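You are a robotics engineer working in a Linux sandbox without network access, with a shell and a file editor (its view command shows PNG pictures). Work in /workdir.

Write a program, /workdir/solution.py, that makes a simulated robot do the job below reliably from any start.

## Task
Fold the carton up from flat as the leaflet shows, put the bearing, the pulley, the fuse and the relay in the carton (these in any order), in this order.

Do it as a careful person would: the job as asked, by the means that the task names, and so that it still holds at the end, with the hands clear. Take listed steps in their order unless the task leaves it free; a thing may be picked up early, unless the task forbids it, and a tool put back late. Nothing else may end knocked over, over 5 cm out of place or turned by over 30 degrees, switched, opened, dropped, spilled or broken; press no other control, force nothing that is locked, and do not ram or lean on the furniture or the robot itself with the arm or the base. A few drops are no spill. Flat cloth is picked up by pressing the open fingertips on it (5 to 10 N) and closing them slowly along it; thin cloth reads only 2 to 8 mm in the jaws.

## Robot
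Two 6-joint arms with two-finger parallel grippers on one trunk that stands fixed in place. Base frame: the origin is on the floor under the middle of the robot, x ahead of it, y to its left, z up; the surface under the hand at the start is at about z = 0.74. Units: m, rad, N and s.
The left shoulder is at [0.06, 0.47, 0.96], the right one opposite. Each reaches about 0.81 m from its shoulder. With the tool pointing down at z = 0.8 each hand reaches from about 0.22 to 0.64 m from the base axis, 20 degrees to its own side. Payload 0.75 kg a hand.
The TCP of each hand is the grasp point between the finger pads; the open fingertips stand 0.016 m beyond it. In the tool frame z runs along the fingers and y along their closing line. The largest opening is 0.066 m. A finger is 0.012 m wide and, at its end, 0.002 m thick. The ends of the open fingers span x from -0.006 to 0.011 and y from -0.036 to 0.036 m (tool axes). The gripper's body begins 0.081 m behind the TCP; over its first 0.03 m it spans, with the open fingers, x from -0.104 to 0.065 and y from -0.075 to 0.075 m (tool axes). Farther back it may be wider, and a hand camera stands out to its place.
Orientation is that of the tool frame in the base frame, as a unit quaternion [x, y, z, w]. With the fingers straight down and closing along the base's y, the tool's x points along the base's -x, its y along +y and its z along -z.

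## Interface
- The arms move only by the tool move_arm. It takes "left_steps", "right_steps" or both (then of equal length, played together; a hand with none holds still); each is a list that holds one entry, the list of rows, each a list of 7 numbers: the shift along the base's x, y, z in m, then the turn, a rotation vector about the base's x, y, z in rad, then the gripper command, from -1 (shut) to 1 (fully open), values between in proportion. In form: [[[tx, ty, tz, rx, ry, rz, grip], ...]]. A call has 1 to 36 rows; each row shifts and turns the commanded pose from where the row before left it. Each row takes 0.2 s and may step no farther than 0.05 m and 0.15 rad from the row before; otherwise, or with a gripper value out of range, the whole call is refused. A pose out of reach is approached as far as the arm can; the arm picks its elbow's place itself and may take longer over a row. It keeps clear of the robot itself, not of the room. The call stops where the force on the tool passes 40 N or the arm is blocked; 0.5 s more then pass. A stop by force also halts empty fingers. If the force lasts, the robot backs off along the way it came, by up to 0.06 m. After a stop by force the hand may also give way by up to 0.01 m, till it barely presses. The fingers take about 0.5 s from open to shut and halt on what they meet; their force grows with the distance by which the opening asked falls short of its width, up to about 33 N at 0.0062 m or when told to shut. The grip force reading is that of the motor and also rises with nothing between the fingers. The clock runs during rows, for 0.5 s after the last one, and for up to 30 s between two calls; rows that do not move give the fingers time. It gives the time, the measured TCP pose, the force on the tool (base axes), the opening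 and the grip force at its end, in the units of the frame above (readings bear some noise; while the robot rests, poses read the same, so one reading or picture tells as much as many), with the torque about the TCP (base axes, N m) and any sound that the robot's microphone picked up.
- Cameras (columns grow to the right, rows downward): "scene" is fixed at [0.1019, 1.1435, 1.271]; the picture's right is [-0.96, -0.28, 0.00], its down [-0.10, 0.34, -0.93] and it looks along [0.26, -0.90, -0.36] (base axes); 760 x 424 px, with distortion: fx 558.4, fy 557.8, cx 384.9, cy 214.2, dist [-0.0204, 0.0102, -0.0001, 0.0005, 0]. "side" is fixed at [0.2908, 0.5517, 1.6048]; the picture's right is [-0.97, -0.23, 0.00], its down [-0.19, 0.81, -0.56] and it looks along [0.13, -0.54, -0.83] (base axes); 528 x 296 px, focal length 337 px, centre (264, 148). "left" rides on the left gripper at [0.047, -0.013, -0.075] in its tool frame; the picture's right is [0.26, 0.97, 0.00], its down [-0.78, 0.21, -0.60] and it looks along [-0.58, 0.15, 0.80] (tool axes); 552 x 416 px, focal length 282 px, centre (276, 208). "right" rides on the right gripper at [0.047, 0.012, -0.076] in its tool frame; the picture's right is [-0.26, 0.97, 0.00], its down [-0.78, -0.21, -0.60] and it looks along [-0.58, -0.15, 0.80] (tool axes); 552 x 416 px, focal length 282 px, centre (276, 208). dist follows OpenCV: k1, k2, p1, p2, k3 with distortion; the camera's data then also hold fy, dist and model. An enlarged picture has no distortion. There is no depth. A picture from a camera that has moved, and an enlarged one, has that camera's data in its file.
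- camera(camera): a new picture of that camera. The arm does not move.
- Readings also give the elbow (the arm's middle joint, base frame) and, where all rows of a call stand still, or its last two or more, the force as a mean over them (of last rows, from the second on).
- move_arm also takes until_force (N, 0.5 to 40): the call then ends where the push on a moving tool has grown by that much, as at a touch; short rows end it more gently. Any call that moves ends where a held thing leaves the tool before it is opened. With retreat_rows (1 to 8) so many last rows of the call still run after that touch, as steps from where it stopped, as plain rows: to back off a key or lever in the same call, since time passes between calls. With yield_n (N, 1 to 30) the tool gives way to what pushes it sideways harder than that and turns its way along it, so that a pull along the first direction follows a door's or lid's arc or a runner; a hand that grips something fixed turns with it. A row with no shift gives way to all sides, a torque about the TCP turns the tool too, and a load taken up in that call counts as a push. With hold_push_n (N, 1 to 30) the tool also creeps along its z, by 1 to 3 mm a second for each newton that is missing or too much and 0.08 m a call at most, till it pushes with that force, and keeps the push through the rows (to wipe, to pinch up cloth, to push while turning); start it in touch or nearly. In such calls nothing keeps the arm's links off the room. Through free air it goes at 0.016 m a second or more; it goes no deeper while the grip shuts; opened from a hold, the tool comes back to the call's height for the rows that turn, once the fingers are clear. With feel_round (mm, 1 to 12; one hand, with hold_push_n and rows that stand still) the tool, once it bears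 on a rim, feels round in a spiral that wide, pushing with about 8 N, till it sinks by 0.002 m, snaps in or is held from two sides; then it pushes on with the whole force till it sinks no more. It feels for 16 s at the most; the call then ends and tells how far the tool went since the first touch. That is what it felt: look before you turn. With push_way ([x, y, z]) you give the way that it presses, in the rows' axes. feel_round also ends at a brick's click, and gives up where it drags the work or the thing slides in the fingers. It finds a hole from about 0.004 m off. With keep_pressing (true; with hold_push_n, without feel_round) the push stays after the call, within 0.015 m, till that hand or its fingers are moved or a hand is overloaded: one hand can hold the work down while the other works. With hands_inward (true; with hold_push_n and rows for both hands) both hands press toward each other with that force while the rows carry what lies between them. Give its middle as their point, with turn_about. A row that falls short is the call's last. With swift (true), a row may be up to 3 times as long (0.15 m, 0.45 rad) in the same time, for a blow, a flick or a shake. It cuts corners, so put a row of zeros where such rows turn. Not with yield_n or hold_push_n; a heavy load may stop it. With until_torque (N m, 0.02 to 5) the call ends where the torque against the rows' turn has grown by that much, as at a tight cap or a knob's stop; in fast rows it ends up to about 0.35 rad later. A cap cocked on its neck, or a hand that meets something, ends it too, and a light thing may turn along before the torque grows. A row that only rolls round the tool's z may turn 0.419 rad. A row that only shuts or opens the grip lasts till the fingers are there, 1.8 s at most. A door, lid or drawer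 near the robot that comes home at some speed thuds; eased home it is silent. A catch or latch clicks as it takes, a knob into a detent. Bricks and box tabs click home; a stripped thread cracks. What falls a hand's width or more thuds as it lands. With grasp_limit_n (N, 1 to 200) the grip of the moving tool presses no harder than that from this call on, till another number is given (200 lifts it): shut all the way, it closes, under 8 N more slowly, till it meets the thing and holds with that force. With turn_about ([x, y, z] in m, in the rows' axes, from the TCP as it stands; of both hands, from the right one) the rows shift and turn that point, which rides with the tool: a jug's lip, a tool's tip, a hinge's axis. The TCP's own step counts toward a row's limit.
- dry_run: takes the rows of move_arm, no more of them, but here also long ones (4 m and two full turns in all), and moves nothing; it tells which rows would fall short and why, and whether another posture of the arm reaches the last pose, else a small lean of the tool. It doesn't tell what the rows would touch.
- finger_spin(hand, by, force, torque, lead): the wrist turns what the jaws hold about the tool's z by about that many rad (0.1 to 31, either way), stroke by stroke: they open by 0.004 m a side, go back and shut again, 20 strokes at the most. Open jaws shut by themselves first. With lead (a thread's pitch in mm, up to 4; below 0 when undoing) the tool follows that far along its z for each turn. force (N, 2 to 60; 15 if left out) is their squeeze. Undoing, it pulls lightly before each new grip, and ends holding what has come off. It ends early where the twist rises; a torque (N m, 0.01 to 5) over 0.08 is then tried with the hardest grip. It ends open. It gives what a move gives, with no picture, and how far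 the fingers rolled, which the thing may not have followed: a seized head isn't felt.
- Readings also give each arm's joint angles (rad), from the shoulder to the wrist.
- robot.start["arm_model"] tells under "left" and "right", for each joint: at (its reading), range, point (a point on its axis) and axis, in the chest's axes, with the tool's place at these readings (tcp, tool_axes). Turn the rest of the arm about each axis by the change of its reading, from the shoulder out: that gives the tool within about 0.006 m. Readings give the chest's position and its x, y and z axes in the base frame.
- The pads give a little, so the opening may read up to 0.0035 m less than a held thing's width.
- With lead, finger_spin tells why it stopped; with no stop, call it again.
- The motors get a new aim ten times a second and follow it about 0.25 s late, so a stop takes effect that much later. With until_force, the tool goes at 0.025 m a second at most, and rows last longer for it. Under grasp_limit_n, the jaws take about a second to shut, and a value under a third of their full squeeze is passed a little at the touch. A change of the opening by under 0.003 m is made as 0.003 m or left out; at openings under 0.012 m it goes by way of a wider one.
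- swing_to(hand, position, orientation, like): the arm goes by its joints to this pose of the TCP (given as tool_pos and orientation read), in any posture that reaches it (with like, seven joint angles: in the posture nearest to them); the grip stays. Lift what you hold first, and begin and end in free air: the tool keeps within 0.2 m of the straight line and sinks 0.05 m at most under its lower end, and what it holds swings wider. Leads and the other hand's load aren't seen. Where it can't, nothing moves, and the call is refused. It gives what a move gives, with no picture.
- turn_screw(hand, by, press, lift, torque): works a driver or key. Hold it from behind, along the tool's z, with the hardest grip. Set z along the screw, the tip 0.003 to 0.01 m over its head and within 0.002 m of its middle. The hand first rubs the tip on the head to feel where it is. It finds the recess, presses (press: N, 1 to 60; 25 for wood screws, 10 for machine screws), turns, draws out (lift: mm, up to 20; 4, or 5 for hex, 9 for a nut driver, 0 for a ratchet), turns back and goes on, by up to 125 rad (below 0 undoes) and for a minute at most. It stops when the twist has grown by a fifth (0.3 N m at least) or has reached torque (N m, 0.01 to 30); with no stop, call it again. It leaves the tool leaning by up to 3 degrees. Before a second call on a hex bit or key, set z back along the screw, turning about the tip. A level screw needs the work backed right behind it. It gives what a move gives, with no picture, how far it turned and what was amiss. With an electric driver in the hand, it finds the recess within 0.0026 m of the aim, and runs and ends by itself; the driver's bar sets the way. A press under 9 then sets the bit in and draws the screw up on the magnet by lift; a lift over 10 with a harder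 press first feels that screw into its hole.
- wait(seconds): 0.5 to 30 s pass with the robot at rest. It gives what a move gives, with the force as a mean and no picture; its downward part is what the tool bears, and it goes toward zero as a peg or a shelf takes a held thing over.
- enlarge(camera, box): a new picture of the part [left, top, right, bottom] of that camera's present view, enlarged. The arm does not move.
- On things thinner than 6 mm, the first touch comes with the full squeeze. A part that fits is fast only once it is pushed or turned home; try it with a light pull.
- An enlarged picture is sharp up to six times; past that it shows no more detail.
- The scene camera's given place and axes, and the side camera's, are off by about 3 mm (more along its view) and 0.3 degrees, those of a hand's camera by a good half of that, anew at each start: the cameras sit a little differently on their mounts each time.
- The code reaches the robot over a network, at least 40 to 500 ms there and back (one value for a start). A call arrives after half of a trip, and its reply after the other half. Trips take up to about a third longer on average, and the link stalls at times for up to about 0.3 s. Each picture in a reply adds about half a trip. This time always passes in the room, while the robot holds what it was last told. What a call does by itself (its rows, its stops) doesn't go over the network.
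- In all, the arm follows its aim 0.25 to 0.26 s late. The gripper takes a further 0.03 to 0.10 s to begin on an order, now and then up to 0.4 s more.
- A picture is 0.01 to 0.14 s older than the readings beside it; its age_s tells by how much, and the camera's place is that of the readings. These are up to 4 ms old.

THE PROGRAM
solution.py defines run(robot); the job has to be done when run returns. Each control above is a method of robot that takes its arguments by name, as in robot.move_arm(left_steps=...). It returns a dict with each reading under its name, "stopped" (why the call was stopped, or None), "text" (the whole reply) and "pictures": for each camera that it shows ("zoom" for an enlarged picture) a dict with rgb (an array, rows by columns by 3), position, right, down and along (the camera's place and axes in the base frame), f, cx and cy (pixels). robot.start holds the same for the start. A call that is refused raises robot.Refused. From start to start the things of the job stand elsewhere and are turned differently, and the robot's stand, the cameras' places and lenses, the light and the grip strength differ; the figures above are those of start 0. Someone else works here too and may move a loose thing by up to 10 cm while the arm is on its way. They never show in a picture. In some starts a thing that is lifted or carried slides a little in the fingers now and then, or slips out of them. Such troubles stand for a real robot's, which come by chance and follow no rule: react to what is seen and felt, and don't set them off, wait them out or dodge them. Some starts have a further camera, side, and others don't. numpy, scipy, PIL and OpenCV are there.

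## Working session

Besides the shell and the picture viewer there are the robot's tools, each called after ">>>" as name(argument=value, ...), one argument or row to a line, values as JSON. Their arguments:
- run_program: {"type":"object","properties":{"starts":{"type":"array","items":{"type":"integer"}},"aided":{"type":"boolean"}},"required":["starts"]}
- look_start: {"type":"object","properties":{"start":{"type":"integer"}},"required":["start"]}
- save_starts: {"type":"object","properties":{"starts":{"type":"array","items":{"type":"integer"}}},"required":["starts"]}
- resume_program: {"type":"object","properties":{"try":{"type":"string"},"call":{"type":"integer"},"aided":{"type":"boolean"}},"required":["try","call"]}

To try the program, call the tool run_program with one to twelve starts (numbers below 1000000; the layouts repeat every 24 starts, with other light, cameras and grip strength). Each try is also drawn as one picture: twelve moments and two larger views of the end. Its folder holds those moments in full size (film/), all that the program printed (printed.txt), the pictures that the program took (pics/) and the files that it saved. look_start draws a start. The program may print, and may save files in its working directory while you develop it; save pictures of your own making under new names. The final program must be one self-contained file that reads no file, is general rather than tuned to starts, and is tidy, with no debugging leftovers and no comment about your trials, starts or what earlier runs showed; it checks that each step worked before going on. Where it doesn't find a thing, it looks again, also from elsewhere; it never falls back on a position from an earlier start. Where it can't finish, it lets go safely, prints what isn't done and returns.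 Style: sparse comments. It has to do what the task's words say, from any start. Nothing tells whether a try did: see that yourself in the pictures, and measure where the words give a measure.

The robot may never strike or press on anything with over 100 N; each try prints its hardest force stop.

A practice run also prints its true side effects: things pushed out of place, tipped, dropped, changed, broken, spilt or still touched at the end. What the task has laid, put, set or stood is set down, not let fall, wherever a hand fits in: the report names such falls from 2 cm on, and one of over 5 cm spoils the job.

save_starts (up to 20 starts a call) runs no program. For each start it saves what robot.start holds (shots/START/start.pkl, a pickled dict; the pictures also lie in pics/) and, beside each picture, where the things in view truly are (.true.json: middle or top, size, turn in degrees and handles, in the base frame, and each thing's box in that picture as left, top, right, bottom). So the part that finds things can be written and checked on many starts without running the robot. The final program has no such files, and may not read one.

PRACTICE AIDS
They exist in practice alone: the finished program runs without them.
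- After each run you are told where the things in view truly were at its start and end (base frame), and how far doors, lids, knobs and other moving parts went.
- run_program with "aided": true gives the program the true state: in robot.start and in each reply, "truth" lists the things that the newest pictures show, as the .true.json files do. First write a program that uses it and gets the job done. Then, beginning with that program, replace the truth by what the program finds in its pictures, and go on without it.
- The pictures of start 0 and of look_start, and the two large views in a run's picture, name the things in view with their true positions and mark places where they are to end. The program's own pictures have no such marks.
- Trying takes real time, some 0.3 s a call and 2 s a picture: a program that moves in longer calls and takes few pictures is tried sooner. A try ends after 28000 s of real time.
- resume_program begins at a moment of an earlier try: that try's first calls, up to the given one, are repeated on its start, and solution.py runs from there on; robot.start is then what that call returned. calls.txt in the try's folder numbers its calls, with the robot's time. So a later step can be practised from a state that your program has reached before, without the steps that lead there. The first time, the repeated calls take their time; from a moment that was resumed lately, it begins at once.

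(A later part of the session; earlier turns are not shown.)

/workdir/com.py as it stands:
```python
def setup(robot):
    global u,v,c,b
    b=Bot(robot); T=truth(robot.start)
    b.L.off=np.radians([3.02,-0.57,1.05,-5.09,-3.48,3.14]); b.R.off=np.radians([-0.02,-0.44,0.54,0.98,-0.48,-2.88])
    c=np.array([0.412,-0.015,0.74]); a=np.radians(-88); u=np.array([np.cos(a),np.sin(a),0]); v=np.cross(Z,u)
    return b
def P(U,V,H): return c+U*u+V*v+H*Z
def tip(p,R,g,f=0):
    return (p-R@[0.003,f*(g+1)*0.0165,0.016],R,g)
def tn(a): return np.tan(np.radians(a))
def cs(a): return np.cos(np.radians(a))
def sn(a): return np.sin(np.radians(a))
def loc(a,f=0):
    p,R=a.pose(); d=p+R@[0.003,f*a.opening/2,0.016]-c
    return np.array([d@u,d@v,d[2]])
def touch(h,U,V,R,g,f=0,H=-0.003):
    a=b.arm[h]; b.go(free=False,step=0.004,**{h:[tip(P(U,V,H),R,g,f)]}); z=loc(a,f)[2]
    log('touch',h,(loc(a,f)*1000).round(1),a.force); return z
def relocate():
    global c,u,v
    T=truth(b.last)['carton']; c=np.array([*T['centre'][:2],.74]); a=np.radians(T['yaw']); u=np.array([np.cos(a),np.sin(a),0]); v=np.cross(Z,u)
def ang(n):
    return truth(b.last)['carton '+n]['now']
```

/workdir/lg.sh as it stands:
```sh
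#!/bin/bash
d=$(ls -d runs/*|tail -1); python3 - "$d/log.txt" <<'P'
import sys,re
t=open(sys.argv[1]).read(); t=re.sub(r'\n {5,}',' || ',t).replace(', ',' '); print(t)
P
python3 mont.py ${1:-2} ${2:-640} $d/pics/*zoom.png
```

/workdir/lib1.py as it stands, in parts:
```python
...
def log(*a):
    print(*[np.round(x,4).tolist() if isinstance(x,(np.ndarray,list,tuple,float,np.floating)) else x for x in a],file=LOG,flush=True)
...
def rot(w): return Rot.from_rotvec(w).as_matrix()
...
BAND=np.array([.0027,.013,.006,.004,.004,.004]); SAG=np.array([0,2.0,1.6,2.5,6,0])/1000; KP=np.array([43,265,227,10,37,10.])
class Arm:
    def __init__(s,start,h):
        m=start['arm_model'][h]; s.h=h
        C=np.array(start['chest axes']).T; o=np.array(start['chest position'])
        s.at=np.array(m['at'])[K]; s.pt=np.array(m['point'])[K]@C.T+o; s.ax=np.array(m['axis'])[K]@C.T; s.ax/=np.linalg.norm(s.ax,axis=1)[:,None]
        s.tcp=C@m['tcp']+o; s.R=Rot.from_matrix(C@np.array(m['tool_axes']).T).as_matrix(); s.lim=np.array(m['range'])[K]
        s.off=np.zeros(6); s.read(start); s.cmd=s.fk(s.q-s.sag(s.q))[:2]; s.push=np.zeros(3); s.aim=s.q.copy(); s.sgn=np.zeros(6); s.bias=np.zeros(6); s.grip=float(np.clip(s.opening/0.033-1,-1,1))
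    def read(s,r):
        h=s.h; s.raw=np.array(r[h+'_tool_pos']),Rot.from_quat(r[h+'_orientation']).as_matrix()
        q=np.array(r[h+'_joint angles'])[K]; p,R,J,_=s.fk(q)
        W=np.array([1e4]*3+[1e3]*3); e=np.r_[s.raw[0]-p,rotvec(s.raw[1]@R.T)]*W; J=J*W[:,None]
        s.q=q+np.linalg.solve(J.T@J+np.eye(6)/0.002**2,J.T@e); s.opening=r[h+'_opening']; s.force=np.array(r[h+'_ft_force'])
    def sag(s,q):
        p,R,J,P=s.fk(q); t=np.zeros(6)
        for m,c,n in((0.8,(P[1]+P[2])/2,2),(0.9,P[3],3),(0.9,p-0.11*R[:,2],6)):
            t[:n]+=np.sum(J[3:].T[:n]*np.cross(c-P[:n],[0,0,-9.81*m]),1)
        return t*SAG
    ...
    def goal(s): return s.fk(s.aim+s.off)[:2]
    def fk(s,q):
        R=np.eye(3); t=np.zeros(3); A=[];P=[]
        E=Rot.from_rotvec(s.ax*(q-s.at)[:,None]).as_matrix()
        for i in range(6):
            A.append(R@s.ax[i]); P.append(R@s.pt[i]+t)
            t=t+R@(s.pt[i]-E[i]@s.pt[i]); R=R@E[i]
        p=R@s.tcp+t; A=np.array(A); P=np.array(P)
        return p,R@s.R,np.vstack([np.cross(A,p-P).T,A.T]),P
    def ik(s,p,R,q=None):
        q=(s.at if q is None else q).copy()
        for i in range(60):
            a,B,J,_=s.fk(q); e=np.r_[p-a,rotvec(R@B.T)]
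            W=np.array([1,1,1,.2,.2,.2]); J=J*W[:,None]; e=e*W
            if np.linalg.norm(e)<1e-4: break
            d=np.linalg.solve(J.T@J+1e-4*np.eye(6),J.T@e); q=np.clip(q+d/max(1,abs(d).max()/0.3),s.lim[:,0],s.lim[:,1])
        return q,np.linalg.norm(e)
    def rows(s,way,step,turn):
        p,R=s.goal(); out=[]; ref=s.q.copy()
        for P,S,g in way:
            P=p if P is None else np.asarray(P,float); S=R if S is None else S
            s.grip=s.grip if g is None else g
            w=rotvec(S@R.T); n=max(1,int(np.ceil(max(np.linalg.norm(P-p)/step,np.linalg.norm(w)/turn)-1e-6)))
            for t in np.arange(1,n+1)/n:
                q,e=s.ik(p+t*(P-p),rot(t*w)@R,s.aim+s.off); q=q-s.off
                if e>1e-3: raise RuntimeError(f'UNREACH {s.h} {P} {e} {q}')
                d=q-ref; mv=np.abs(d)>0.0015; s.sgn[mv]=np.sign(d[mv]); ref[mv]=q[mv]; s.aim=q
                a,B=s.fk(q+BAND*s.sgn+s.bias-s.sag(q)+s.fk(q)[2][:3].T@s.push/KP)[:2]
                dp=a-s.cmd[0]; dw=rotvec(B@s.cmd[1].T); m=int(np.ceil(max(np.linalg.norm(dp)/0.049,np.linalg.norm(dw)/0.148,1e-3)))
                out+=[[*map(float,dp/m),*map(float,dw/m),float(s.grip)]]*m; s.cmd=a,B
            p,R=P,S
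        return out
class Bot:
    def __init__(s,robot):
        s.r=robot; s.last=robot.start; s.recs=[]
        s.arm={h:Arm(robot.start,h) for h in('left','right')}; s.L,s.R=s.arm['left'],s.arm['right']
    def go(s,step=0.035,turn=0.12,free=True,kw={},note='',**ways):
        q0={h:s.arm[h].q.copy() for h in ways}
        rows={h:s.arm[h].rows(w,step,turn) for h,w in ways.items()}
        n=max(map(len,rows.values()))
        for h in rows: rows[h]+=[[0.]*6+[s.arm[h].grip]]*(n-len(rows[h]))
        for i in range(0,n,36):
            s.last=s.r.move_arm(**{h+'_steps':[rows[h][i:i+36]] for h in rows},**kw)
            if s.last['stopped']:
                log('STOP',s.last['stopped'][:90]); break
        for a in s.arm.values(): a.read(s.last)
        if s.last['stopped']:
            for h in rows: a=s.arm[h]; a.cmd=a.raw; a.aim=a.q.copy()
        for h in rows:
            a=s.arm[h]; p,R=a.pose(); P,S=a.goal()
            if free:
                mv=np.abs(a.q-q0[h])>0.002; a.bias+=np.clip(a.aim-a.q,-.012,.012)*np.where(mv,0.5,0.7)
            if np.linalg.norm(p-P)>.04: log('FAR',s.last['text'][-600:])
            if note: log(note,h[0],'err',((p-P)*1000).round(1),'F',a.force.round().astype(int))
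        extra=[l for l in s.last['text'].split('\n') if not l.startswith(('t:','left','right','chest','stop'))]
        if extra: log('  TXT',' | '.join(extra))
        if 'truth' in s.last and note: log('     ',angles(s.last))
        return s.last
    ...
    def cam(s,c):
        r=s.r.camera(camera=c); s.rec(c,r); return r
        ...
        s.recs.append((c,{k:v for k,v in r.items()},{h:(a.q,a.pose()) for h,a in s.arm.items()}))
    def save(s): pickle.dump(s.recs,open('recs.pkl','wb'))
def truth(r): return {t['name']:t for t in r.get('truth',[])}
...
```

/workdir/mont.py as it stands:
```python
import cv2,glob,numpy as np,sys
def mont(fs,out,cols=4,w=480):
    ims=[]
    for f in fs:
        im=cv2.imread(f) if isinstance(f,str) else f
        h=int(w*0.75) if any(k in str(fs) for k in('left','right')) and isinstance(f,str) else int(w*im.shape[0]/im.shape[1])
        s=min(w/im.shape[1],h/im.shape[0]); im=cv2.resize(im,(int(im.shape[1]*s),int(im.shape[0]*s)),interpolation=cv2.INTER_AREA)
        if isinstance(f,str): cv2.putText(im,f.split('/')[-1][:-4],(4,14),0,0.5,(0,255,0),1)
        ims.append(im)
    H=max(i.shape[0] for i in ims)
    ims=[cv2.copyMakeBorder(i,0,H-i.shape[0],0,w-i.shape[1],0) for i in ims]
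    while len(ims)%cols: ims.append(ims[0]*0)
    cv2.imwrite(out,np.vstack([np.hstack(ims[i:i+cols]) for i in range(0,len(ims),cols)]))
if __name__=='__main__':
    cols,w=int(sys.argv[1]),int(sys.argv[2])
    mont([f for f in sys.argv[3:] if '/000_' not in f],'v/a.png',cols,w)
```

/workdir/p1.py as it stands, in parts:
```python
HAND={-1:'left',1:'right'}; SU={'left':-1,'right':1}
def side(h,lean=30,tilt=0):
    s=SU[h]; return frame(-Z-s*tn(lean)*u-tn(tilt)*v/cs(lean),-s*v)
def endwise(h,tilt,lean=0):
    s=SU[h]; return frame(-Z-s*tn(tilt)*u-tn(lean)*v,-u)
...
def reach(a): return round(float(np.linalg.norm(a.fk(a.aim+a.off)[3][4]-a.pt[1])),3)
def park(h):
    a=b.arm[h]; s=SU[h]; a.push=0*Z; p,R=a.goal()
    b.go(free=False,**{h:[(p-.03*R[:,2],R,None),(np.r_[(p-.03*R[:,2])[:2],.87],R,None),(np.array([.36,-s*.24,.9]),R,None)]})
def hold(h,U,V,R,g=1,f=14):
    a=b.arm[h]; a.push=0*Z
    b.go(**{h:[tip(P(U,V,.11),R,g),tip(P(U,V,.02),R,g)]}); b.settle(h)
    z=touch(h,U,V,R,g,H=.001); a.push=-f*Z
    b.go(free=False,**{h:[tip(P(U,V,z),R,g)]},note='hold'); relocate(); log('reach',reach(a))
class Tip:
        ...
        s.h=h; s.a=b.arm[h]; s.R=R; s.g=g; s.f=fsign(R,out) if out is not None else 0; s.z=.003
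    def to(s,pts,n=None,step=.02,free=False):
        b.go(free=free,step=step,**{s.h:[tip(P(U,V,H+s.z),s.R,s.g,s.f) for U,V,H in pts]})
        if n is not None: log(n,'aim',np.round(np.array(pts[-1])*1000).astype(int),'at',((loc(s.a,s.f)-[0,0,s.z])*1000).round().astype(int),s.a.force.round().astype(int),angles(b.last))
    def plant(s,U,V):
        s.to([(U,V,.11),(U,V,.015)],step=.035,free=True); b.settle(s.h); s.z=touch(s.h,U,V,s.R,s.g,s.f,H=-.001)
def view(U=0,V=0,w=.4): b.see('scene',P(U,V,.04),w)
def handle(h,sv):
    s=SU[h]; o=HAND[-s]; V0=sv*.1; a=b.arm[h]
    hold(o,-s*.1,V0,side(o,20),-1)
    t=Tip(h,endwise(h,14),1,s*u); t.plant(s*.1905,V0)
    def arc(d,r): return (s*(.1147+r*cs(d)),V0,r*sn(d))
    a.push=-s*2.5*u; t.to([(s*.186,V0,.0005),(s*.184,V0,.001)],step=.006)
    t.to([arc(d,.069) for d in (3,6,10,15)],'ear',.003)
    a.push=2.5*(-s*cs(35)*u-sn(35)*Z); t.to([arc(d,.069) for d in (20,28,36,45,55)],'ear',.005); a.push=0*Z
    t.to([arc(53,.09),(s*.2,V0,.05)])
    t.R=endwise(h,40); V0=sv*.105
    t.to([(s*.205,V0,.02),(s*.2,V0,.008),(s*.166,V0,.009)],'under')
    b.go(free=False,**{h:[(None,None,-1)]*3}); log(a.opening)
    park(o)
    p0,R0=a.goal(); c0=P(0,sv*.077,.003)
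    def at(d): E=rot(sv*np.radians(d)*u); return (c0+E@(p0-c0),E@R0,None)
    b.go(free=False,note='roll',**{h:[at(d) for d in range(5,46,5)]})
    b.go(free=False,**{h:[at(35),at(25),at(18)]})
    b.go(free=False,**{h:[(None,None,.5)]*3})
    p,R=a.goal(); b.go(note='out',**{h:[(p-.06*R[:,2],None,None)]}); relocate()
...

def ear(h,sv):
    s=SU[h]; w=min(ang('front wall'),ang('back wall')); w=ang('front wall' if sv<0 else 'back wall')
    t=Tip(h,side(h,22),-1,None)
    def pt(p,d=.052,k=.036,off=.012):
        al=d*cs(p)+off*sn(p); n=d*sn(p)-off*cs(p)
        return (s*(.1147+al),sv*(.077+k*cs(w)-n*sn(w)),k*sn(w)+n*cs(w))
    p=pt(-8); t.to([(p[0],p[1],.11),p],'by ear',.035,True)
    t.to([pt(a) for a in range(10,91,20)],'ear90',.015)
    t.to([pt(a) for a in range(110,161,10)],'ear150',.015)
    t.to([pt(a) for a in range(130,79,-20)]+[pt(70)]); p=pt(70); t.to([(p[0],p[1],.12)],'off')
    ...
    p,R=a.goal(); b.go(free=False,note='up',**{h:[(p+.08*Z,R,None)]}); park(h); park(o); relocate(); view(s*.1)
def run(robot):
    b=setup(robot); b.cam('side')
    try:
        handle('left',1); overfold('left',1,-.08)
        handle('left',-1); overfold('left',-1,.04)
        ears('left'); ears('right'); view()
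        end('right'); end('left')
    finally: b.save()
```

View /workdir/runs/027_start4/film.png

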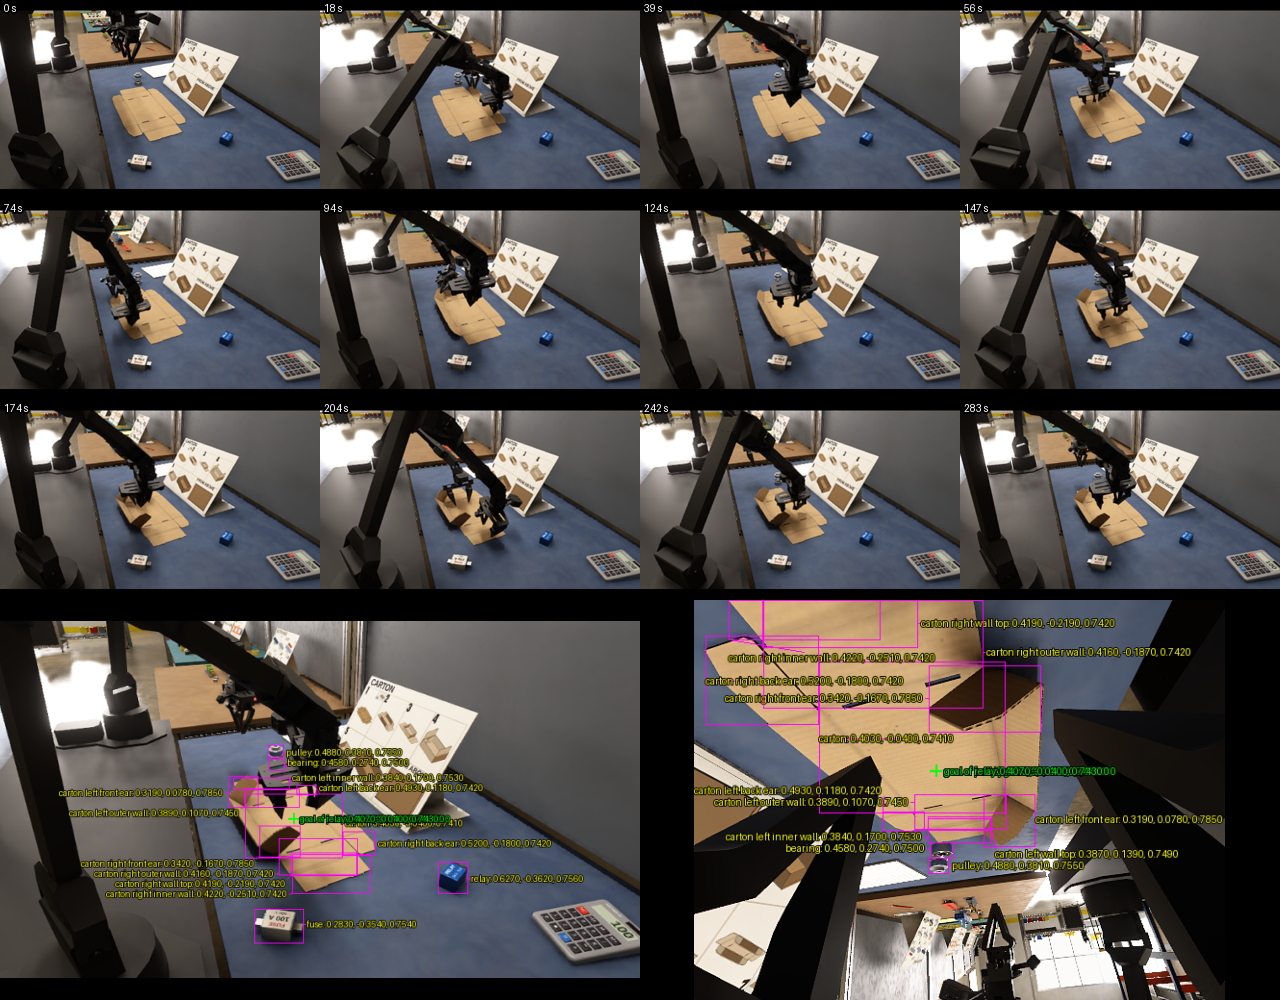

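```bash
cd /workdir; python3 - runs/027_start4/log.txt <<'P'
import sys,re
t=open(sys.argv[1]).read(); t=re.sub(r'\n {5,}',' || ',t).replace(', ',' '); print(t[:9000])
P
```

```text
touch right [99.5 103.0 5.3] [-5.3 -3.1 6.3]
hold r err [1.7 -0.3 -0.6] F [4 5 15] || c=[412 -15 742] -88 0
reach 0.541
touch left [-189.4 101.1 2.7] [1.0 -0.3 4.5]
ear aim [-181 100 18] at [-178 98 17] [1 4 -6] lbe=13 c=[412 -17 742] -88 0
ear aim [-154 100 57] at [-139 91 58] [-12 8 1]  c=[412 -17 742] -88 0
under aim [-166 105 9] at [-163 106 11] [-9 3 3]  c=[412 -17 742] -88 0
0.0
roll l err [0.3 -1.3 1.8] F [2 0 4] || c=[410 -20 742] -89 0
out l err [1.3 0.1 1.1] F [8 -4 -6] || c=[410 -20 742] -89 0
touch right [-82.0 -34.8 3.9] [-5.9 -8.6 4.7]
hold r err [-2.0 -3.2 0.3] F [6 11 11] || c=[409 -24 741] -88 0
reach 0.525
down aim [-80 146 4] at [-75 147 10] [3 -1 4]  c=[409 -25 742] -88 0
reach 0.589
25 aim [-80 120 20] at [-90 126 14] [26 -9 -8] bw=10 c=[405 -23 743] -87 1
50 aim [-80 107 36] at [-59 76 29] [16 -10 -5]  c=[403 -22 742] -86 0
80 aim [-80 85 46] at [-65 58 39] [14 -9 -5]  c=[403 -22 742] -86 0
110 aim [-80 61 44] at [-70 41 38] [13 -8 -4]  c=[403 -22 742] -86 0
off aim [-80 125 100] at [-83 125 94] [2 -1 -6]  c=[403 -22 742] -86 0
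touch right [97.6 -99.6 3.9] [-6.3 -8.4 12.6]
hold r err [-1.3 -0.5 0.1] F [6 7 5] || c=[403 -28 742] -85 0
reach 0.369
touch left [-190.9 -100.9 2.7] [-2.4 4.2 20.2]
ear aim [-181 -100 18] at [-186 -101 14] [-1 6 -7] lfe=11 c=[403 -32 742] -85 0
ear aim [-154 -100 57] at [-157 -101 59] [-8 16 14] lfe=55 c=[403 -32 742] -86 0
under aim [-166 -105 9] at [-168 -107 8] [-4 5 4] lfe=24 c=[403 -32 742] -86 0
0.0019
roll l err [1.0 0.9 0.6] F [-6 4 5] || fw=43 lfe=47 c=[401 -31 742] -87 0
out l err [0.9 0.3 -0.7] F [6 -4 -6] || fw=18 lfe=24 c=[406 -31 741] -87 0
touch right [38.2 36.0 5.6] [-7.4 -7.8 9.5]
hold r err [-1.5 -2.0 0.9] F [6 8 12] || fw=18 lfe=24 c=[405 -35 742] -87 0
reach 0.486
down aim [40 -146 4] at [42 -148 8] [-4 9 6] fw=8 lfe=24 c=[405 -36 741] -87 0
reach 0.477
25 aim [40 -120 20] at [45 -134 17] [-8 -1 -5] fw=19 lfe=24 c=[405 -36 741] -87 0
50 aim [40 -107 36] at [46 -121 35] [-10 -3 -5] fw=39 lfe=23 c=[410 -38 741] -88 0
80 aim [40 -85 46] at [40 -76 49] [-10 6 2] fw=90 lfe=23 c=[411 -39 741] -88 0
110 aim [40 -61 44] at [43 -65 48] [-16 12 8] fw=103 lfe=23 low=-4 c=[411 -39 743] -88 1
off aim [40 -125 100] at [39 -125 95] [0 -1 -6] fw=51 lfe=23 c=[411 -39 741] -88 0
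touch right [57.9 1.1 5.0] [-6.5 -6.6 9.1]
hold r err [-0.6 -2.0 0.2] F [6 8 5] || fw=50 lfe=23 c=[407 -47 741] -88 0
reach 0.449
by ear aim [-165 -115 15] at [-165 -116 14] [2 -1 3] fw=50 lfe=23 c=[406 -47 741] -88 0
ear90 aim [-127 -60 61] at [-130 -59 59] [-7 6 1] fw=55 lfe=82 c=[406 -48 741] -88 0
ear150 aim [-70 -78 46] at [-72 -75 45] [-5 7 4] fw=46 lfe=146 c=[406 -48 741] -88 0
off aim [-144 -66 120] at [-145 -63 118] [1 0 -5] fw=46 lfe=74 c=[406 -48 741] -88 0
by ear aim [-165 113 -19] at [-161 126 4] [-15 11 24] fw=46 c=[408 -51 742] -90 0
ear90 aim [-127 113 52] at [-128 110 46] [-12 7 1] fw=46 c=[407 -50 741] -89 0
ear150 aim [-70 113 29] at [-71 111 23] [-14 10 3] fw=46 c=[407 -50 741] -89 0
off aim [-144 113 120] at [-147 113 111] [1 -1 -6] fw=46 c=[407 -51 741] -89 0
touch left [-58.5 2.6 8.7] [-7.7 8.6 8.8]
hold l err [0.1 2.5 0.6] F [6 -10 8] || fw=46 lfe=73 c=[405 -50 741] -89 0
reach 0.507
by ear aim [165 -116 12] at [164 -119 12] [-2 -2 6] fw=26 lfe=73 c=[408 -46 741] -87 0
ear90 aim [127 -65 62] at [128 -64 61] [-6 -6 2] fw=59 lfe=73 rfe=75 c=[410 -45 741] -86 0
ear150 aim [70 -81 46] at [70 -79 46] [-4 -4 4] fw=48 lfe=73 rfe=154 c=[410 -45 741] -86 0
off aim [144 -70 120] at [142 -69 121] [0 0 -6] fw=45 lfe=73 rfe=80 c=[410 -44 741] -86 0
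by ear aim [165 113 -19] at [163 124 3] [-15 -8 25] fw=45 lfe=73 c=[412 -43 741] -85 0
ear90 aim [127 113 52] at [127 111 46] [-9 -4 1] fw=45 lfe=73 c=[411 -43 741] -85 0
ear150 aim [70 113 29] at [71 113 24] [-9 -6 2] fw=45 lfe=73 c=[411 -43 741] -85 0
off aim [144 113 120] at [144 112 114] [2 0 -6] fw=45 lfe=73 c=[411 -43 741] -85 0
touch left [-48.2 2.4 8.6] [-7.2 9.3 12.4]
hold l err [0.2 2.4 0.7] F [6 -10 8] || fw=45 lfe=73 rfe=80 c=[409 -39 741] -85 0
reach 0.502
touch right [241.8 0.7 1.5] [-0.6 -1.4 10.1]
flap aim [232 0 30] at [229 1 32] [1 -4 -6] fw=45 lfe=73 rfe=80 riw=6 row=9 rwt=7 c=[408 -35 741] -85 0
flap aim [205 0 78] at [193 -5 79] [0 0 -5] fw=45 lfe=73 rfe=80 c=[408 -34 741] -85 0
off aim [254 0 50] at [253 0 50] [-2 0 2] fw=45 lfe=73 rfe=80 c=[408 -34 741] -85 0
under r err [-0.5 1.9 1.1] F [-7 -2 4] || fw=45 lfe=73 c=[408 -34 741] -85 0
up r err [-3.3 8.9 2.2] F [1 1 -6] || fw=45 lfe=73 rfe=80 c=[408 -34 741] -85 0
curl r err [-5.5 10.6 0.3] F [-8 -4 1] || fw=45 lfe=73 rfe=80 c=[408 -34 741] -85 0
raise r err [-3.4 4.4 -0.6] F [-7 -5 2] || fw=45 lfe=73 rfe=80 c=[408 -34 741] -85 0
over r err [-1.3 0.2 -1.6] F [-7 -6 2] || fw=45 lfe=73 rfe=80 c=[408 -34 741] -85 0
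down r err [-0.3 0.7 -1.3] F [-7 -6 2] || fw=45 lfe=73 rfe=80 c=[408 -34 741] -85 0
home r err [1.9 1.9 2.8] F [4 4 -5] || fw=45 lfe=73 rfe=80 c=[408 -34 741] -85 0
squeeze r err [0.4 1.7 1.0] F [4 4 -4] || fw=45 lfe=73 rfe=80 c=[408 -34 741] -85 0
0.0
open r err [0.1 -0.3 1.2] F [1 1 2] || fw=45 lfe=73 rfe=80 c=[408 -34 741] -85 0
up r err [-0.3 -0.0 0.8] F [0 1 -6] || fw=45 lfe=73 rfe=80 c=[408 -34 741] -85 0
touch right [49.1 1.9 5.0] [-6.2 -6.2 7.6]
hold r err [-0.7 -2.6 0.1] F [6 8 8] || fw=45 lfe=73 rfe=79 c=[405 -35 741] -85 0
reach 0.469
touch left [-242.1 -0.1 2.5] [-3.3 3.0 16.1]
flap aim [-232 0 30] at [-232 -1 28] [0 4 -6] fw=45 lfe=73 liw=6 low=8 lwt=6 rfe=79 c=[404 -38 741] -85 0
flap aim [-205 0 78] at [-205 -2 76] [0 4 -4] fw=45 lfe=73 liw=11 low=30 lwt=12 rfe=79 c=[404 -38 741] -85 0
off aim [-254 0 50] at [-254 1 50] [1 0 4] fw=45 lfe=73 low=7 rfe=79 c=[404 -38 741] -85 0
under l err [-1.6 -0.5 -1.1] F [-5 2 4] || fw=45 low=7 rfe=79 c=[404 -38 741] -85 0
up l err [-3.6 -5.5 0.5] F [1 -1 -6] || fw=45 lfe=73 low=7 rfe=79 c=[404 -38 741] -85 0
curl l err [-5.8 -7.5 0.4] F [-7 5 1] || fw=45 lfe=73 low=7 rfe=79 c=[404 -38 741] -85 0
raise l err [-4.2 -0.9 -2.1] F [-8 7 1] || fw=45 lfe=73 low=7 rfe=79 c=[404 -38 741] -85 0
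over l err [-1.5 1.3 -2.5] F [-7 7 2] || fw=45 lfe=73 low=7 rfe=79 c=[404 -38 741] -85 0
down l err [-0.4 2.2 -1.9] F [-8 9 3] || fw=45 lfe=73 low=7 rfe=79 c=[404 -38 741] -85 0
home l err [1.3 0.2 0.5] F [7 -9 -4] || fw=45 lfe=73 low=7 rfe=79 c=[404 -38 741] -85 0
squeeze l err [1.2 0.5 0.5] F [7 -6 -2] || fw=45 lfe=73 low=7 rfe=79 c=[404 -38 741] -85 0
0.0
open l err [-0.2 0.2 0.3] F [0 2 -3] || fw=45 lfe=73 low=7 rfe=79 c=[404 -38 741] -85 0
up l err [-1.3 0.3 -3.2] F [1 0 -5] || fw=45 lfe=73 low=7 rfe=79 c=[404 -38 741] -85 0
```

```bash
cd /workdir
python3 - <<'E'
import re
s=open('lib1.py').read()
s=s.replace("s.push=np.zeros(3);","s.push=np.zeros(3); s.load=np.zeros(6);")
s=s.replace("q+BAND*s.sgn+s.bias","q+BAND*s.sgn+s.bias+s.load")
s=s.replace("free=True,kw={},note='',","free=True,kw={},note='',adapt=0,")
s=s.replace("            if free:\n","            if adapt: a.load=np.clip(a.load+adapt*(a.aim-a.q),-CAP,CAP)\n            if free:\n")
s=s.replace("class Arm:","CAP=np.array([.1,.012,.012,.05,.03,.03])\nclass Arm:")
open('lib1.py','w').write(s)
s=open('p1.py').read()
s=s.replace("def to(s,pts,n=None,step=.02,free=False):\n        b.go(free=free,","def to(s,pts,n=None,step=.02,free=False,adapt=0):\n        b.go(adapt=adapt,free=free,")
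a=s.index('def handle'); e=s.index('def ear(')
s=s[:a]+'''def handle(h,sv,F=6):
    s=SU[h]; o=HAND[-s]; V0=sv*.1; a=b.arm[h]
    hold(o,-s*.1,V0,side(o,20),-1,16)
    t=Tip(h,endwise(h,14),1,s*u); t.plant(s*.1905,V0)
    def arc(d,r): return (s*(.1147+r*cs(d)),V0,r*sn(d))
    a.push=-s*2*u; t.to([(s*.1865,V0,0)],step=.006)
    a.push=-s*F*u; t.to([(s*.1865,V0,0)],'push')
    for ds in ((3,6,10,14),(18,22,26),(30,34,38)):
        a.push=F*(-s*cs(ds[1])*u-sn(ds[1])*Z); t.to([arc(d,.0715) for d in ds],'ear',.004)
    a.push=0*Z
    t.to([arc(36,.085),(s*.205,V0,.035)],'off')
    t.R=endwise(h,40); V0=sv*.105
    t.to([(s*.205,V0,.02),(s*.2,V0,.005),(s*.166,V0,.007)],'under')
    b.go(free=False,**{h:[(None,None,-1)]*3}); log(a.opening)
    park(o)
    p0,R0=a.goal(); c0=P(0,sv*.077,.003); top=45 if sv<0 else 60
    def at(d): E=rot(sv*np.radians(d)*u); return (c0+E@(p0-c0),E@R0,None)
    b.go(free=False,note='roll',**{h:[at(d) for d in range(5,top+1,5)]})
    b.go(free=False,**{h:[at(d) for d in np.linspace(top,.6*(top-14),4)]})
    b.go(free=False,**{h:[(None,None,.5)]*3})
    p,R=a.goal(); b.go(note='out',**{h:[(p-.06*R[:,2],None,None)]}); park(h); relocate()
def overfold(h,sv,U0,top=160):
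    s=SU[h]; o=HAND[-s]; a=b.arm[h]
    b.go(**{h:[tip(P(s*.16,sv*.14,.12),side(h,32,sv*8),-.4)]})
    hold(o,U0,-sv*.02,side(o,32),0,18)
    t=Tip(h,side(h,32,sv*8),-.4,sv*v); t.z=.006
    t.to([(U0,sv*.148,.1),(U0,sv*.148,.004)],'down',.035,True); log('reach',reach(a))
    def arc(d,r): return (U0,sv*(.077+r*cs(d)),r*sn(d))
    t.to([(U0,sv*.133,.004)])
    for V,H,f in ((.126,.014,4),(.116,.024,4),(.10,.032,4),(.08,.036,4.5),(.066,.036,5),(.056,.033,5),(.048,.026,4),(.043,.018,2),(.041,.012,1)):
        a.push=-f*sv*v; t.to([(U0,sv*V,H)],'push',.006,adapt=.5)
    view(0,0,.45)
    a.push=0*Z; a.load*=0
    t.to([(U0,sv*.045,.03),(U0,sv*.07,.045),(U0,sv*.11,.045),(U0,sv*.11,.1)],'off')
    park(h); park(o); relocate()

'''+s[e:]
a=s.index("        handle('left',1)")
s=s[:a]+'''        handle('right',1); overfold('left',1,-.08)
        handle('right',-1); overfold('left',-1,-.08); view()
    finally: b.save()
'''
open('p1.py','w').write(s)
E
cat lib1.py com.py p1.py > solution.py
```

```text
(no output)
```

>>> run_program(
  starts=[4],
  aided=true,
)

```text
start 4: the program ran to its end; ended at 143 s after 86 calls; force stops 0; side effects: none; picture: runs/028_start4/film.png
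truly, at the start (base frame, m): carton middle [0.412, -0.015, 0.741], turned -88.0 degrees; bearing middle [0.458, 0.274, 0.75], turned 107.0 degrees; carton inside top [0.416, -0.014, 0.743], turned -88.0 degrees; pulley middle [0.488, 0.381, 0.755], turned 166.0 degrees; fuse middle [0.283, -0.354, 0.754], turned 149.0 degrees; relay middle [0.627, -0.362, 0.756], turned 27.0 degrees; carton left front ear middle [0.302, 0.131, 0.741], turned to 0.0 degrees (shut 90.0, open 0.0); carton left outer wall middle [0.407, 0.133, 0.741], turned to 0.0 degrees (shut 90.0, open 0.0); carton left wall top middle [0.405, 0.165, 0.741], turned to 0.0 degrees (shut 90.0, open 0.0); carton left inner wall middle [0.404, 0.197, 0.741], turned to 0.0 degrees (shut 90.0, open 0.0); carton right front ear middle [0.314, -0.168, 0.741], turned to 0.0 degrees (shut 90.0, open 0.0); carton front wall middle [0.307, -0.019, 0.741], turned to 0.0 degrees (shut 90.0, open 0.0); carton right outer wall middle [0.418, -0.162, 0.741], turned to 0.0 degrees (shut 90.0, open 0.0); carton right wall top middle [0.42, -0.194, 0.741], turned to 0.0 degrees (shut 90.0, open 0.0); carton right inner wall middle [0.421, -0.226, 0.741], turned to 0.0 degrees (shut 90.0, open 0.0); carton left back ear middle [0.511, 0.139, 0.741], turned to 0.0 degrees (shut 90.0, open 0.0)
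truly, at the end (base frame, m): carton middle [0.4, -0.017, 0.741], turned -82.0 degrees; bearing middle [0.458, 0.274, 0.75], turned 107.0 degrees; carton inside top [0.404, -0.017, 0.743], turned -82.0 degrees; pulley middle [0.488, 0.381, 0.755], turned 166.0 degrees; fuse middle [0.283, -0.354, 0.754], turned 149.0 degrees; relay middle [0.627, -0.362, 0.756], turned 27.0 degrees; carton right front ear middle [0.324, -0.177, 0.763], turned to 23.9 degrees (shut 90.0, open 0.0); carton right inner wall middle [0.431, -0.227, 0.742], turned to 0.5 degrees (shut 90.0, open 0.0); carton right wall top middle [0.426, -0.195, 0.742], turned to 0.3 degrees (shut 90.0, open 0.0); carton right outer wall middle [0.422, -0.163, 0.742], turned to 0.2 degrees (shut 90.0, open 0.0); carton left inner wall middle [0.369, 0.192, 0.742], turned to 0.0 degrees (shut 90.0, open 0.0); carton left wall top middle [0.374, 0.161, 0.742], turned to -0.0 degrees (shut 90.0, open 0.0); carton right back ear middle [0.501, -0.151, 0.772], turned to 22.0 degrees (shut 90.0, open 0.0); carton left back ear middle [0.468, 0.144, 0.765], turned to 0.1 degrees (shut 90.0, open 0.0); carton left outer wall middle [0.379, 0.129, 0.742], turned to 0.2 degrees (shut 90.0, open 0.0); carton left front ear middle [0.277, 0.116, 0.75], turned to 0.6 degrees (shut 90.0, open 0.0)
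truly, parts that move: carton left front ear turns from 90 (shut) to 0 (open) degrees: 0 at the start, 0 to 1 on the way, 0.6 at the end; carton left outer wall turns from 90 (shut) to 0 (open) degrees: 0 at the start, -0.1 to 1.4 on the way, 0.2 at the end; carton left wall top turns from 90 (shut) to 0 (open) degrees: 0 at the start, 0 to 0 on the way, -0 at the end; carton left inner wall turns from 90 (shut) to 0 (open) degrees: 0 at the start, 0 to 0 on the way, 0 at the end; carton right front ear turns from 90 (shut) to 0 (open) degrees: 0 at the start, 0 to 48.7 on the way, 23.9 at the end; carton front wall turns from 90 (shut) to 0 (open) degrees: 0 at the start, -0.1 to 42.7 on the way, 17.8 at the end; carton right outer wall turns from 90 (shut) to 0 (open) degrees: 0 at the start, -5 to 0.4 on the way, 0.2 at the end; carton right wall top turns from 90 (shut) to 0 (open) degrees: 0 at the start, 0 to 0.8 on the way, 0.3 at the end
```

```bash
cd /workdir; ./lg.sh 2 640
```

```text
touch left [-98.3 102.0 7.7] [-11.5 7.4 10.6]
hold l err [0.3 0.9 -0.6] F [9 -11 11] || c=[414 -12 742] -88 0
reach 0.544
touch right [190.4 101.0 1.2] [-1.7 -0.4 6.0]
push aim [186 100 0] at [175 96 0] [14 -3 -4]  c=[415 2 742] -90 0
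ear aim [184 100 17] at [172 94 17] [2 -10 -4] rbe=14 c=[414 4 742] -90 0
ear aim [179 100 31] at [166 95 31] [1 -8 -2] rbe=26 c=[414 4 742] -90 0
ear aim [171 100 44] at [157 95 45] [1 -7 -2] rbe=39 c=[414 4 742] -90 0
off aim [205 100 35] at [205 100 33] [14 6 -4] rbe=14 c=[414 4 742] -90 0
under aim [166 105 7] at [165 104 7] [-9 -4 2] rbe=14 c=[414 4 742] -90 0
0.0029
roll r err [1.7 6.7 10.0] F [-2 -1 11] || bw=55 rbe=45 c=[419 8 742] -89 0
out r err [1.6 0.4 -0.2] F [6 3 -5] || bw=24 rbe=24 c=[409 2 741] -88 0
touch right [-81.0 -19.8 3.8] [-7.5 -10.2 5.8]
hold r err [-2.0 -3.4 0.5] F [6 11 13] || bw=24 c=[408 -2 741] -88 0
reach 0.551
down aim [-80 148 4] at [-76 148 7] [3 -2 3] bw=7 rbe=23 c=[408 -3 741] -88 0
reach 0.579
push aim [-80 126 14] at [-83 130 16] [22 -6 -3] bw=18 c=[407 -3 741] -87 0
push aim [-80 116 24] at [-85 124 28] [23 -5 -2] bw=30 c=[407 -3 741] -87 0
push aim [-80 100 32] at [-86 113 40] [22 -4 2] bw=45 c=[406 -3 741] -87 0
push aim [-80 80 36] at [-79 73 30] [18 -3 -2] bw=90 rbe=23 c=[405 -4 741] -87 0
push aim [-80 66 36] at [-81 66 31] [22 -6 -6] bw=97 rbe=23 c=[403 -3 742] -86 0
push aim [-80 56 33] at [-84 60 30] [23 -6 -6] bw=102 rbe=23 row=-4 c=[401 -1 743] -86 1
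push aim [-80 48 26] at [-84 58 30] [18 -2 -3] bw=105 rbe=23 row=-5 c=[401 -1 744] -86 1
push aim [-80 43 18] at [-84 59 29] [14 2 12] bw=105 rbe=23 row=-5 c=[401 -1 744] -86 1
push aim [-80 41 12] at [-83 60 25] [15 1 16] bw=105 rbe=22 row=-5 c=[401 -1 744] -86 1
off aim [-80 110 100] at [-83 110 93] [2 -2 -6] bw=59 c=[399 2 741] -85 0
touch left [-99.0 -100.7 7.2] [-2.7 5.2 15.6]
hold l err [-1.1 -0.6 0.2] F [-2 -2 15] || c=[400 -5 742] -85 0
reach 0.386
touch right [190.9 -100.3 0.2] [-0.1 -1.0 10.3]
push aim [186 -100 0] at [189 -99 0] [-3 -18 13] rbe=22 c=[401 -4 742] -85 0
ear aim [184 -100 17] at [187 -100 15] [1 -14 -6] rbe=22 rfe=12 c=[400 -4 742] -85 0
ear aim [179 -100 31] at [181 -100 31] [-1 -13 -2] rbe=22 rfe=26 c=[400 -4 742] -85 0
ear aim [171 -100 44] at [171 -100 46] [-1 -12 2] rbe=22 rfe=40 c=[400 -3 742] -85 0
off aim [205 -100 35] at [205 -100 35] [1 1 4] rbe=22 rfe=15 c=[400 -3 742] -85 0
under aim [166 -105 7] at [167 -105 6] [-4 -3 4] rbe=22 rfe=20 c=[400 -3 742] -85 0
0.0019
roll r err [2.8 -1.4 1.8] F [-8 -3 4] || fw=43 rbe=22 rfe=47 c=[396 -5 743] -82 1
out r err [0.9 0.6 -0.2] F [0 0 -6] || fw=18 rbe=22 rfe=25 c=[400 -4 742] -82 0
touch right [-81.4 21.1 4.1] [-8.8 -12.3 8.0]
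hold r err [-0.9 -1.3 0.4] F [4 9 16] || bw=58 fw=18 rbe=22 rfe=25 c=[400 -6 741] -82 0
reach 0.57
down aim [-80 -148 4] at [-79 -146 29] [-1 6 11] bw=58 fw=18 rbe=22 rfe=25 c=[400 -6 741] -82 0
reach 0.344
push aim [-80 -126 14] at [-87 -94 37] [-1 -2 -6] bw=58 fw=18 rbe=22 rfe=25 c=[400 -6 741] -82 0
push aim [-80 -116 24] at [-80 -95 44] [0 -2 -5] bw=58 fw=18 rbe=22 rfe=25 c=[400 -6 741] -82 0
push aim [-80 -100 32] at [-77 -82 54] [0 -2 -5] bw=58 fw=18 rbe=22 rfe=25 c=[400 -6 741] -82 0
push aim [-80 -80 36] at [-76 -68 56] [-10 8 5] bw=58 fw=18 rbe=22 rfe=24 c=[400 -8 741] -82 0
push aim [-80 -66 36] at [-76 -58 56] [-13 8 5] bw=58 fw=18 rbe=22 rfe=24 c=[403 -10 741] -82 0
push aim [-80 -56 33] at [-82 -30 55] [-5 4 3] bw=58 fw=18 rbe=22 rfe=24 c=[403 -10 741] -82 0
push aim [-80 -48 26] at [-79 -33 46] [-5 5 3] bw=58 fw=18 rbe=22 rfe=24 c=[403 -10 741] -82 0
push aim [-80 -43 18] at [-78 -36 37] [-9 10 8] bw=58 fw=18 rbe=22 rfe=24 c=[403 -11 741] -82 0
push aim [-80 -41 12] at [-77 -39 28] [-5 4 5] bw=58 fw=18 rbe=22 rfe=24 c=[403 -11 741] -82 0
off aim [-80 -110 100] at [-65 -103 131] [-1 0 -6] bw=58 fw=18 rbe=22 rfe=24 c=[403 -11 741] -82 0
```

```bash
cd /workdir; python3 - <<'E'
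s=open('lib1.py').read()
s=s.replace("        for a in s.arm.values(): a.read(s.last)\n","""        for a in s.arm.values():
            a.read(s.last); qc=a.ik(*a.cmd,a.q)[0]; J=a.fk(a.q)[2]
            s.trace.append((a.h,s.last['t'],qc,a.q,J.T@np.r_[a.force,s.last[a.h+'_wrist_torque']],a.sag(a.q),a.push.copy()))
""")
s=s.replace("s.recs=[]","s.recs=[]; s.trace=[]")
s=s.replace("def save(s): ","def save(s): pickle.dump(s.trace,open('trace.pkl','wb')); ")
open('lib1.py','w').write(s)
s=open('p1.py').read()
a=s.index("def run(")
s=s[:a]+'''def press(h,U,V,H,n):
    t=Tip(h,side(h,20),-1,None); t.to([(U,V,.11),(U,V,.06)],None,.035,True); t.to([(U,V,H)],n,.008); t.to([(U,V,.08)],'rel',.01)
def run(robot):
    b=setup(robot); b.cam('side')
    try:
        handle('right',1)
        hold('left',-.05,0,side('left',25),1,16)
        press('right',.165,.1,.03,'ear?')
        press('right',.06,.12,.003,'wall flat')
        press('right',.165,.105,.003,'ear flat')
        press('right',.165,.105,.003,'ear flat')
        park('right'); park('left')
        overfold('left',1,-.08)
    finally: b.save()
'''
open('p2.py','w').write(s)
E
cat lib1.py com.py p2.py > solution.py
```

```text
(no output)
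```

>>> run_program(
  starts=[4],
  aided=true,
)

```text
start 4: the program ran to its end; ended at 109 s after 63 calls; force stops 0; side effects: none; picture: runs/029_start4/film.png
truly, at the start (base frame, m): carton middle [0.412, -0.015, 0.741], turned -88.0 degrees; bearing middle [0.458, 0.274, 0.75], turned 107.0 degrees; carton inside top [0.416, -0.014, 0.743], turned -88.0 degrees; pulley middle [0.488, 0.381, 0.755], turned 166.0 degrees; fuse middle [0.283, -0.354, 0.754], turned 149.0 degrees; relay middle [0.627, -0.362, 0.756], turned 27.0 degrees; carton left front ear middle [0.302, 0.131, 0.741], turned to 0.0 degrees (shut 90.0, open 0.0); carton left outer wall middle [0.407, 0.133, 0.741], turned to 0.0 degrees (shut 90.0, open 0.0); carton left wall top middle [0.405, 0.165, 0.741], turned to 0.0 degrees (shut 90.0, open 0.0); carton left inner wall middle [0.404, 0.197, 0.741], turned to 0.0 degrees (shut 90.0, open 0.0); carton right front ear middle [0.314, -0.168, 0.741], turned to 0.0 degrees (shut 90.0, open 0.0); carton front wall middle [0.307, -0.019, 0.741], turned to 0.0 degrees (shut 90.0, open 0.0); carton right outer wall middle [0.418, -0.162, 0.741], turned to 0.0 degrees (shut 90.0, open 0.0); carton right wall top middle [0.42, -0.194, 0.741], turned to 0.0 degrees (shut 90.0, open 0.0); carton right inner wall middle [0.421, -0.226, 0.741], turned to 0.0 degrees (shut 90.0, open 0.0); carton left back ear middle [0.511, 0.139, 0.741], turned to 0.0 degrees (shut 90.0, open 0.0)
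truly, at the end (base frame, m): carton middle [0.403, 0.006, 0.741], turned -87.0 degrees; bearing middle [0.459, 0.276, 0.75], turned 106.0 degrees; carton inside top [0.407, 0.006, 0.743], turned -87.0 degrees; pulley middle [0.488, 0.381, 0.755], turned 166.0 degrees; fuse middle [0.283, -0.354, 0.754], turned 149.0 degrees; relay middle [0.627, -0.362, 0.756], turned 27.0 degrees; carton left inner wall middle [0.393, 0.217, 0.742], turned to 0.0 degrees (shut 90.0, open 0.0); carton left wall top middle [0.394, 0.186, 0.742], turned to 0.1 degrees (shut 90.0, open 0.0); carton left outer wall middle [0.396, 0.153, 0.742], turned to 0.2 degrees (shut 90.0, open 0.0); carton left back ear middle [0.48, 0.159, 0.768], turned to -1.2 degrees (shut 90.0, open 0.0); carton right inner wall middle [0.413, -0.206, 0.742], turned to 1.2 degrees (shut 90.0, open 0.0); carton left front ear middle [0.291, 0.15, 0.742], turned to 0.7 degrees (shut 90.0, open 0.0); carton right wall top middle [0.411, -0.174, 0.742], turned to 0.1 degrees (shut 90.0, open 0.0); carton right outer wall middle [0.41, -0.141, 0.741], turned to 0.0 degrees (shut 90.0, open 0.0); carton right front ear middle [0.305, -0.148, 0.742], turned to 0.1 degrees (shut 90.0, open 0.0); carton right back ear middle [0.489, -0.139, 0.77], turned to 7.8 degrees (shut 90.0, open 0.0)
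truly, parts that move: carton left front ear turns from 90 (shut) to 0 (open) degrees: 0 at the start, 0 to 0.7 on the way, 0.7 at the end; carton left outer wall turns from 90 (shut) to 0 (open) degrees: 0 at the start, 0 to 0.8 on the way, 0.2 at the end; carton left wall top turns from 90 (shut) to 0 (open) degrees: 0 at the start, 0 to 0.1 on the way, 0.1 at the end; carton left inner wall turns from 90 (shut) to 0 (open) degrees: 0 at the start, 0 to 0.1 on the way, 0 at the end; carton right front ear turns from 90 (shut) to 0 (open) degrees: 0 at the start, 0 to 0.2 on the way, 0.1 at the end; carton front wall turns from 90 (shut) to 0 (open) degrees: 0 at the start, 0 to 0.3 on the way, 0.3 at the end; carton right outer wall turns from 90 (shut) to 0 (open) degrees: 0 at the start, -3.4 to 0.3 on the way, 0 at the end; carton right wall top turns from 90 (shut) to 0 (open) degrees: 0 at the start, 0 to 0.1 on the way, 0.1 at the end
```

```bash
cd /workdir; ./lg.sh 2 640 | tail -n +9; cat > t8.py <<'E'
import pickle,numpy as np,glob,cv2
d=sorted(glob.glob('runs/*'))[-1]
T=pickle.load(open(d+'/trace.pkl','rb'))
im=np.full((600,1200,3),255,np.uint8)
for j in range(6):
    x=np.array([(t[2]-t[3]+t[5])[j] for t in T]); y=-np.array([t[4][j] for t in T])
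    k=np.polyfit(x,y,1); print(j,k.round(2),'xr',x.min().round(3),x.max().round(3),'yr',y.min().round(2),y.max().round(2),'res',np.std(y-np.polyval(k,x)).round(2))
    ox,oy=j%3*400+200,j//3*300+150
    cv2.line(im,(ox-190,oy),(ox+190,oy),(0,0,0)); cv2.line(im,(ox,oy-140),(ox,oy+140),(0,0,0))
    for a,b_,t in zip(x,y,T): cv2.circle(im,(int(ox+190*a/abs(x).max()),int(oy-140*b_/abs(y).max())),2,(255,0,0) if t[0]=='left' else (0,0,255),-1)
cv2.imwrite('v/b.png',im)
E
python3 t8.py
```

```text
off aim [205 100 35] at [204 100 33] [14 6 -4] rbe=14 c=[412 4 742] -89 0
under aim [166 105 7] at [164 104 7] [-9 -4 3] rbe=14 c=[412 4 742] -89 0
0.0027
roll r err [-0.4 6.0 6.7] F [1 1 8] || bw=57 rbe=46 c=[417 6 742] -89 0
out r err [1.3 0.2 -0.8] F [6 4 -6] || bw=24 rbe=24 c=[412 2 741] -88 0
touch left [-47.8 3.1 8.5] [-4.8 4.3 9.2]
hold l err [0.2 3.1 0.7] F [7 -10 5] || bw=24 c=[411 5 741] -88 0
reach 0.479
ear? aim [165 100 30] at [166 101 30] [2 1 3] bw=24 rbe=13 c=[411 6 741] -88 0
rel aim [165 100 80] at [165 99 77] [1 1 -6] bw=24 rbe=18 c=[410 7 741] -88 0
wall flat aim [60 120 3] at [62 123 6] [-7 -4 7] bw=5 rbe=18 c=[410 7 741] -88 0
rel aim [60 120 80] at [61 119 74] [3 2 -5] bw=16 rbe=18 c=[410 7 741] -88 0
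ear flat aim [165 105 3] at [164 105 5] [-3 -2 8] bw=5 c=[410 7 741] -88 0
rel aim [165 105 80] at [165 103 75] [0 2 -6] bw=15 rbe=9 c=[410 7 741] -88 0
ear flat aim [165 105 3] at [165 106 6] [0 -1 6] bw=7 c=[410 7 741] -88 0
rel aim [165 105 80] at [164 103 78] [4 2 -6] bw=15 rbe=8 c=[410 7 741] -88 0
touch right [-80.8 -17.5 3.8] [-8.0 -10.1 5.6]
hold r err [-0.3 -3.6 0.3] F [6 13 14] || bw=16 c=[406 5 741] -89 0
reach 0.555
down aim [-80 148 4] at [-78 148 8] [-15 8 6] bw=8 c=[406 5 741] -89 0
reach 0.579
push aim [-80 126 14] at [-82 131 17] [22 -4 -3] bw=19 c=[406 5 741] -89 0
push aim [-80 116 24] at [-83 124 30] [23 -4 -1] bw=32 c=[405 5 741] -88 0
push aim [-80 100 32] at [-83 108 38] [18 -4 1] bw=54 c=[404 5 741] -88 0
push aim [-80 80 36] at [-80 75 32] [18 -5 -1] bw=88 rbe=9 c=[404 5 741] -88 0
push aim [-80 66 36] at [-80 63 31] [21 -5 -5] bw=108 rbe=9 c=[404 5 742] -88 0
push aim [-80 56 33] at [-82 57 30] [21 -5 -6] bw=117 rbe=9 row=-3 c=[403 5 743] -88 1
push aim [-80 48 26] at [-82 50 26] [17 -4 -3] bw=130 c=[402 5 741] -88 0
push aim [-80 43 18] at [-81 48 24] [6 4 13] bw=135 c=[402 5 741] -88 0
push aim [-80 41 12] at [-80 49 23] [2 7 20] bw=135 c=[402 5 741] -88 0
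STOP stopped in row 3 (left hand): the held thing left the tool; the commanded pose is now the 
off aim [-80 110 100] at [-84 71 42] [8 -4 0] bw=91 rbe=8 c=[402 5 741] -88 0
FAR _force: 0.1
left_joint angles: [0.314 0.154 0.0 2.016 0.805 1.037 -1.696]
left_elbow: [0.1601 0.438 1.2467]
right_tool_pos: [0.3663 -0.2193 0.9363]
right_orientation: [-0.668 0.679 0.214 0.216]
right_ft_force: [7.0 4.2 -2.0]
right_wrist_torque: [-0.09 -0.2 -0.1]
right_opening: 0.033
right_gripper_force: 0.1
right_joint angles: [0.417 0.061 0.0 2.059 0.745 0.887 -1.583]
right_elbow: [0.1309 -0.439 1.256]
right joints allow a turn about the tool's z of: [4.538 -1.396]
chest position: [-0.0002 0.0001 0.96]
chest axes: [[1.0 0.0 0.0] [0.0 1.0 0.0] [0.0 0.0 1.0]]

0 [73.49  0.32] xr -0.038 0.067 yr -1.81 6.06 res 0.84
1 [182.48   0.79] xr -0.025 0.051 yr -3.57 13.41 res 2.53
2 [34.28  2.61] xr -0.299 0.046 yr -3.4 9.11 res 3.14
3 [35.41 -0.25] xr -0.093 0.03 yr -1.7 1.88 res 0.53
4 [14.06  0.68] xr -0.021 0.232 yr -3.65 4.62 res 1.55
5 [ 3.89 -0.01] xr -0.054 0.147 yr -0.36 0.2 res 0.11
```

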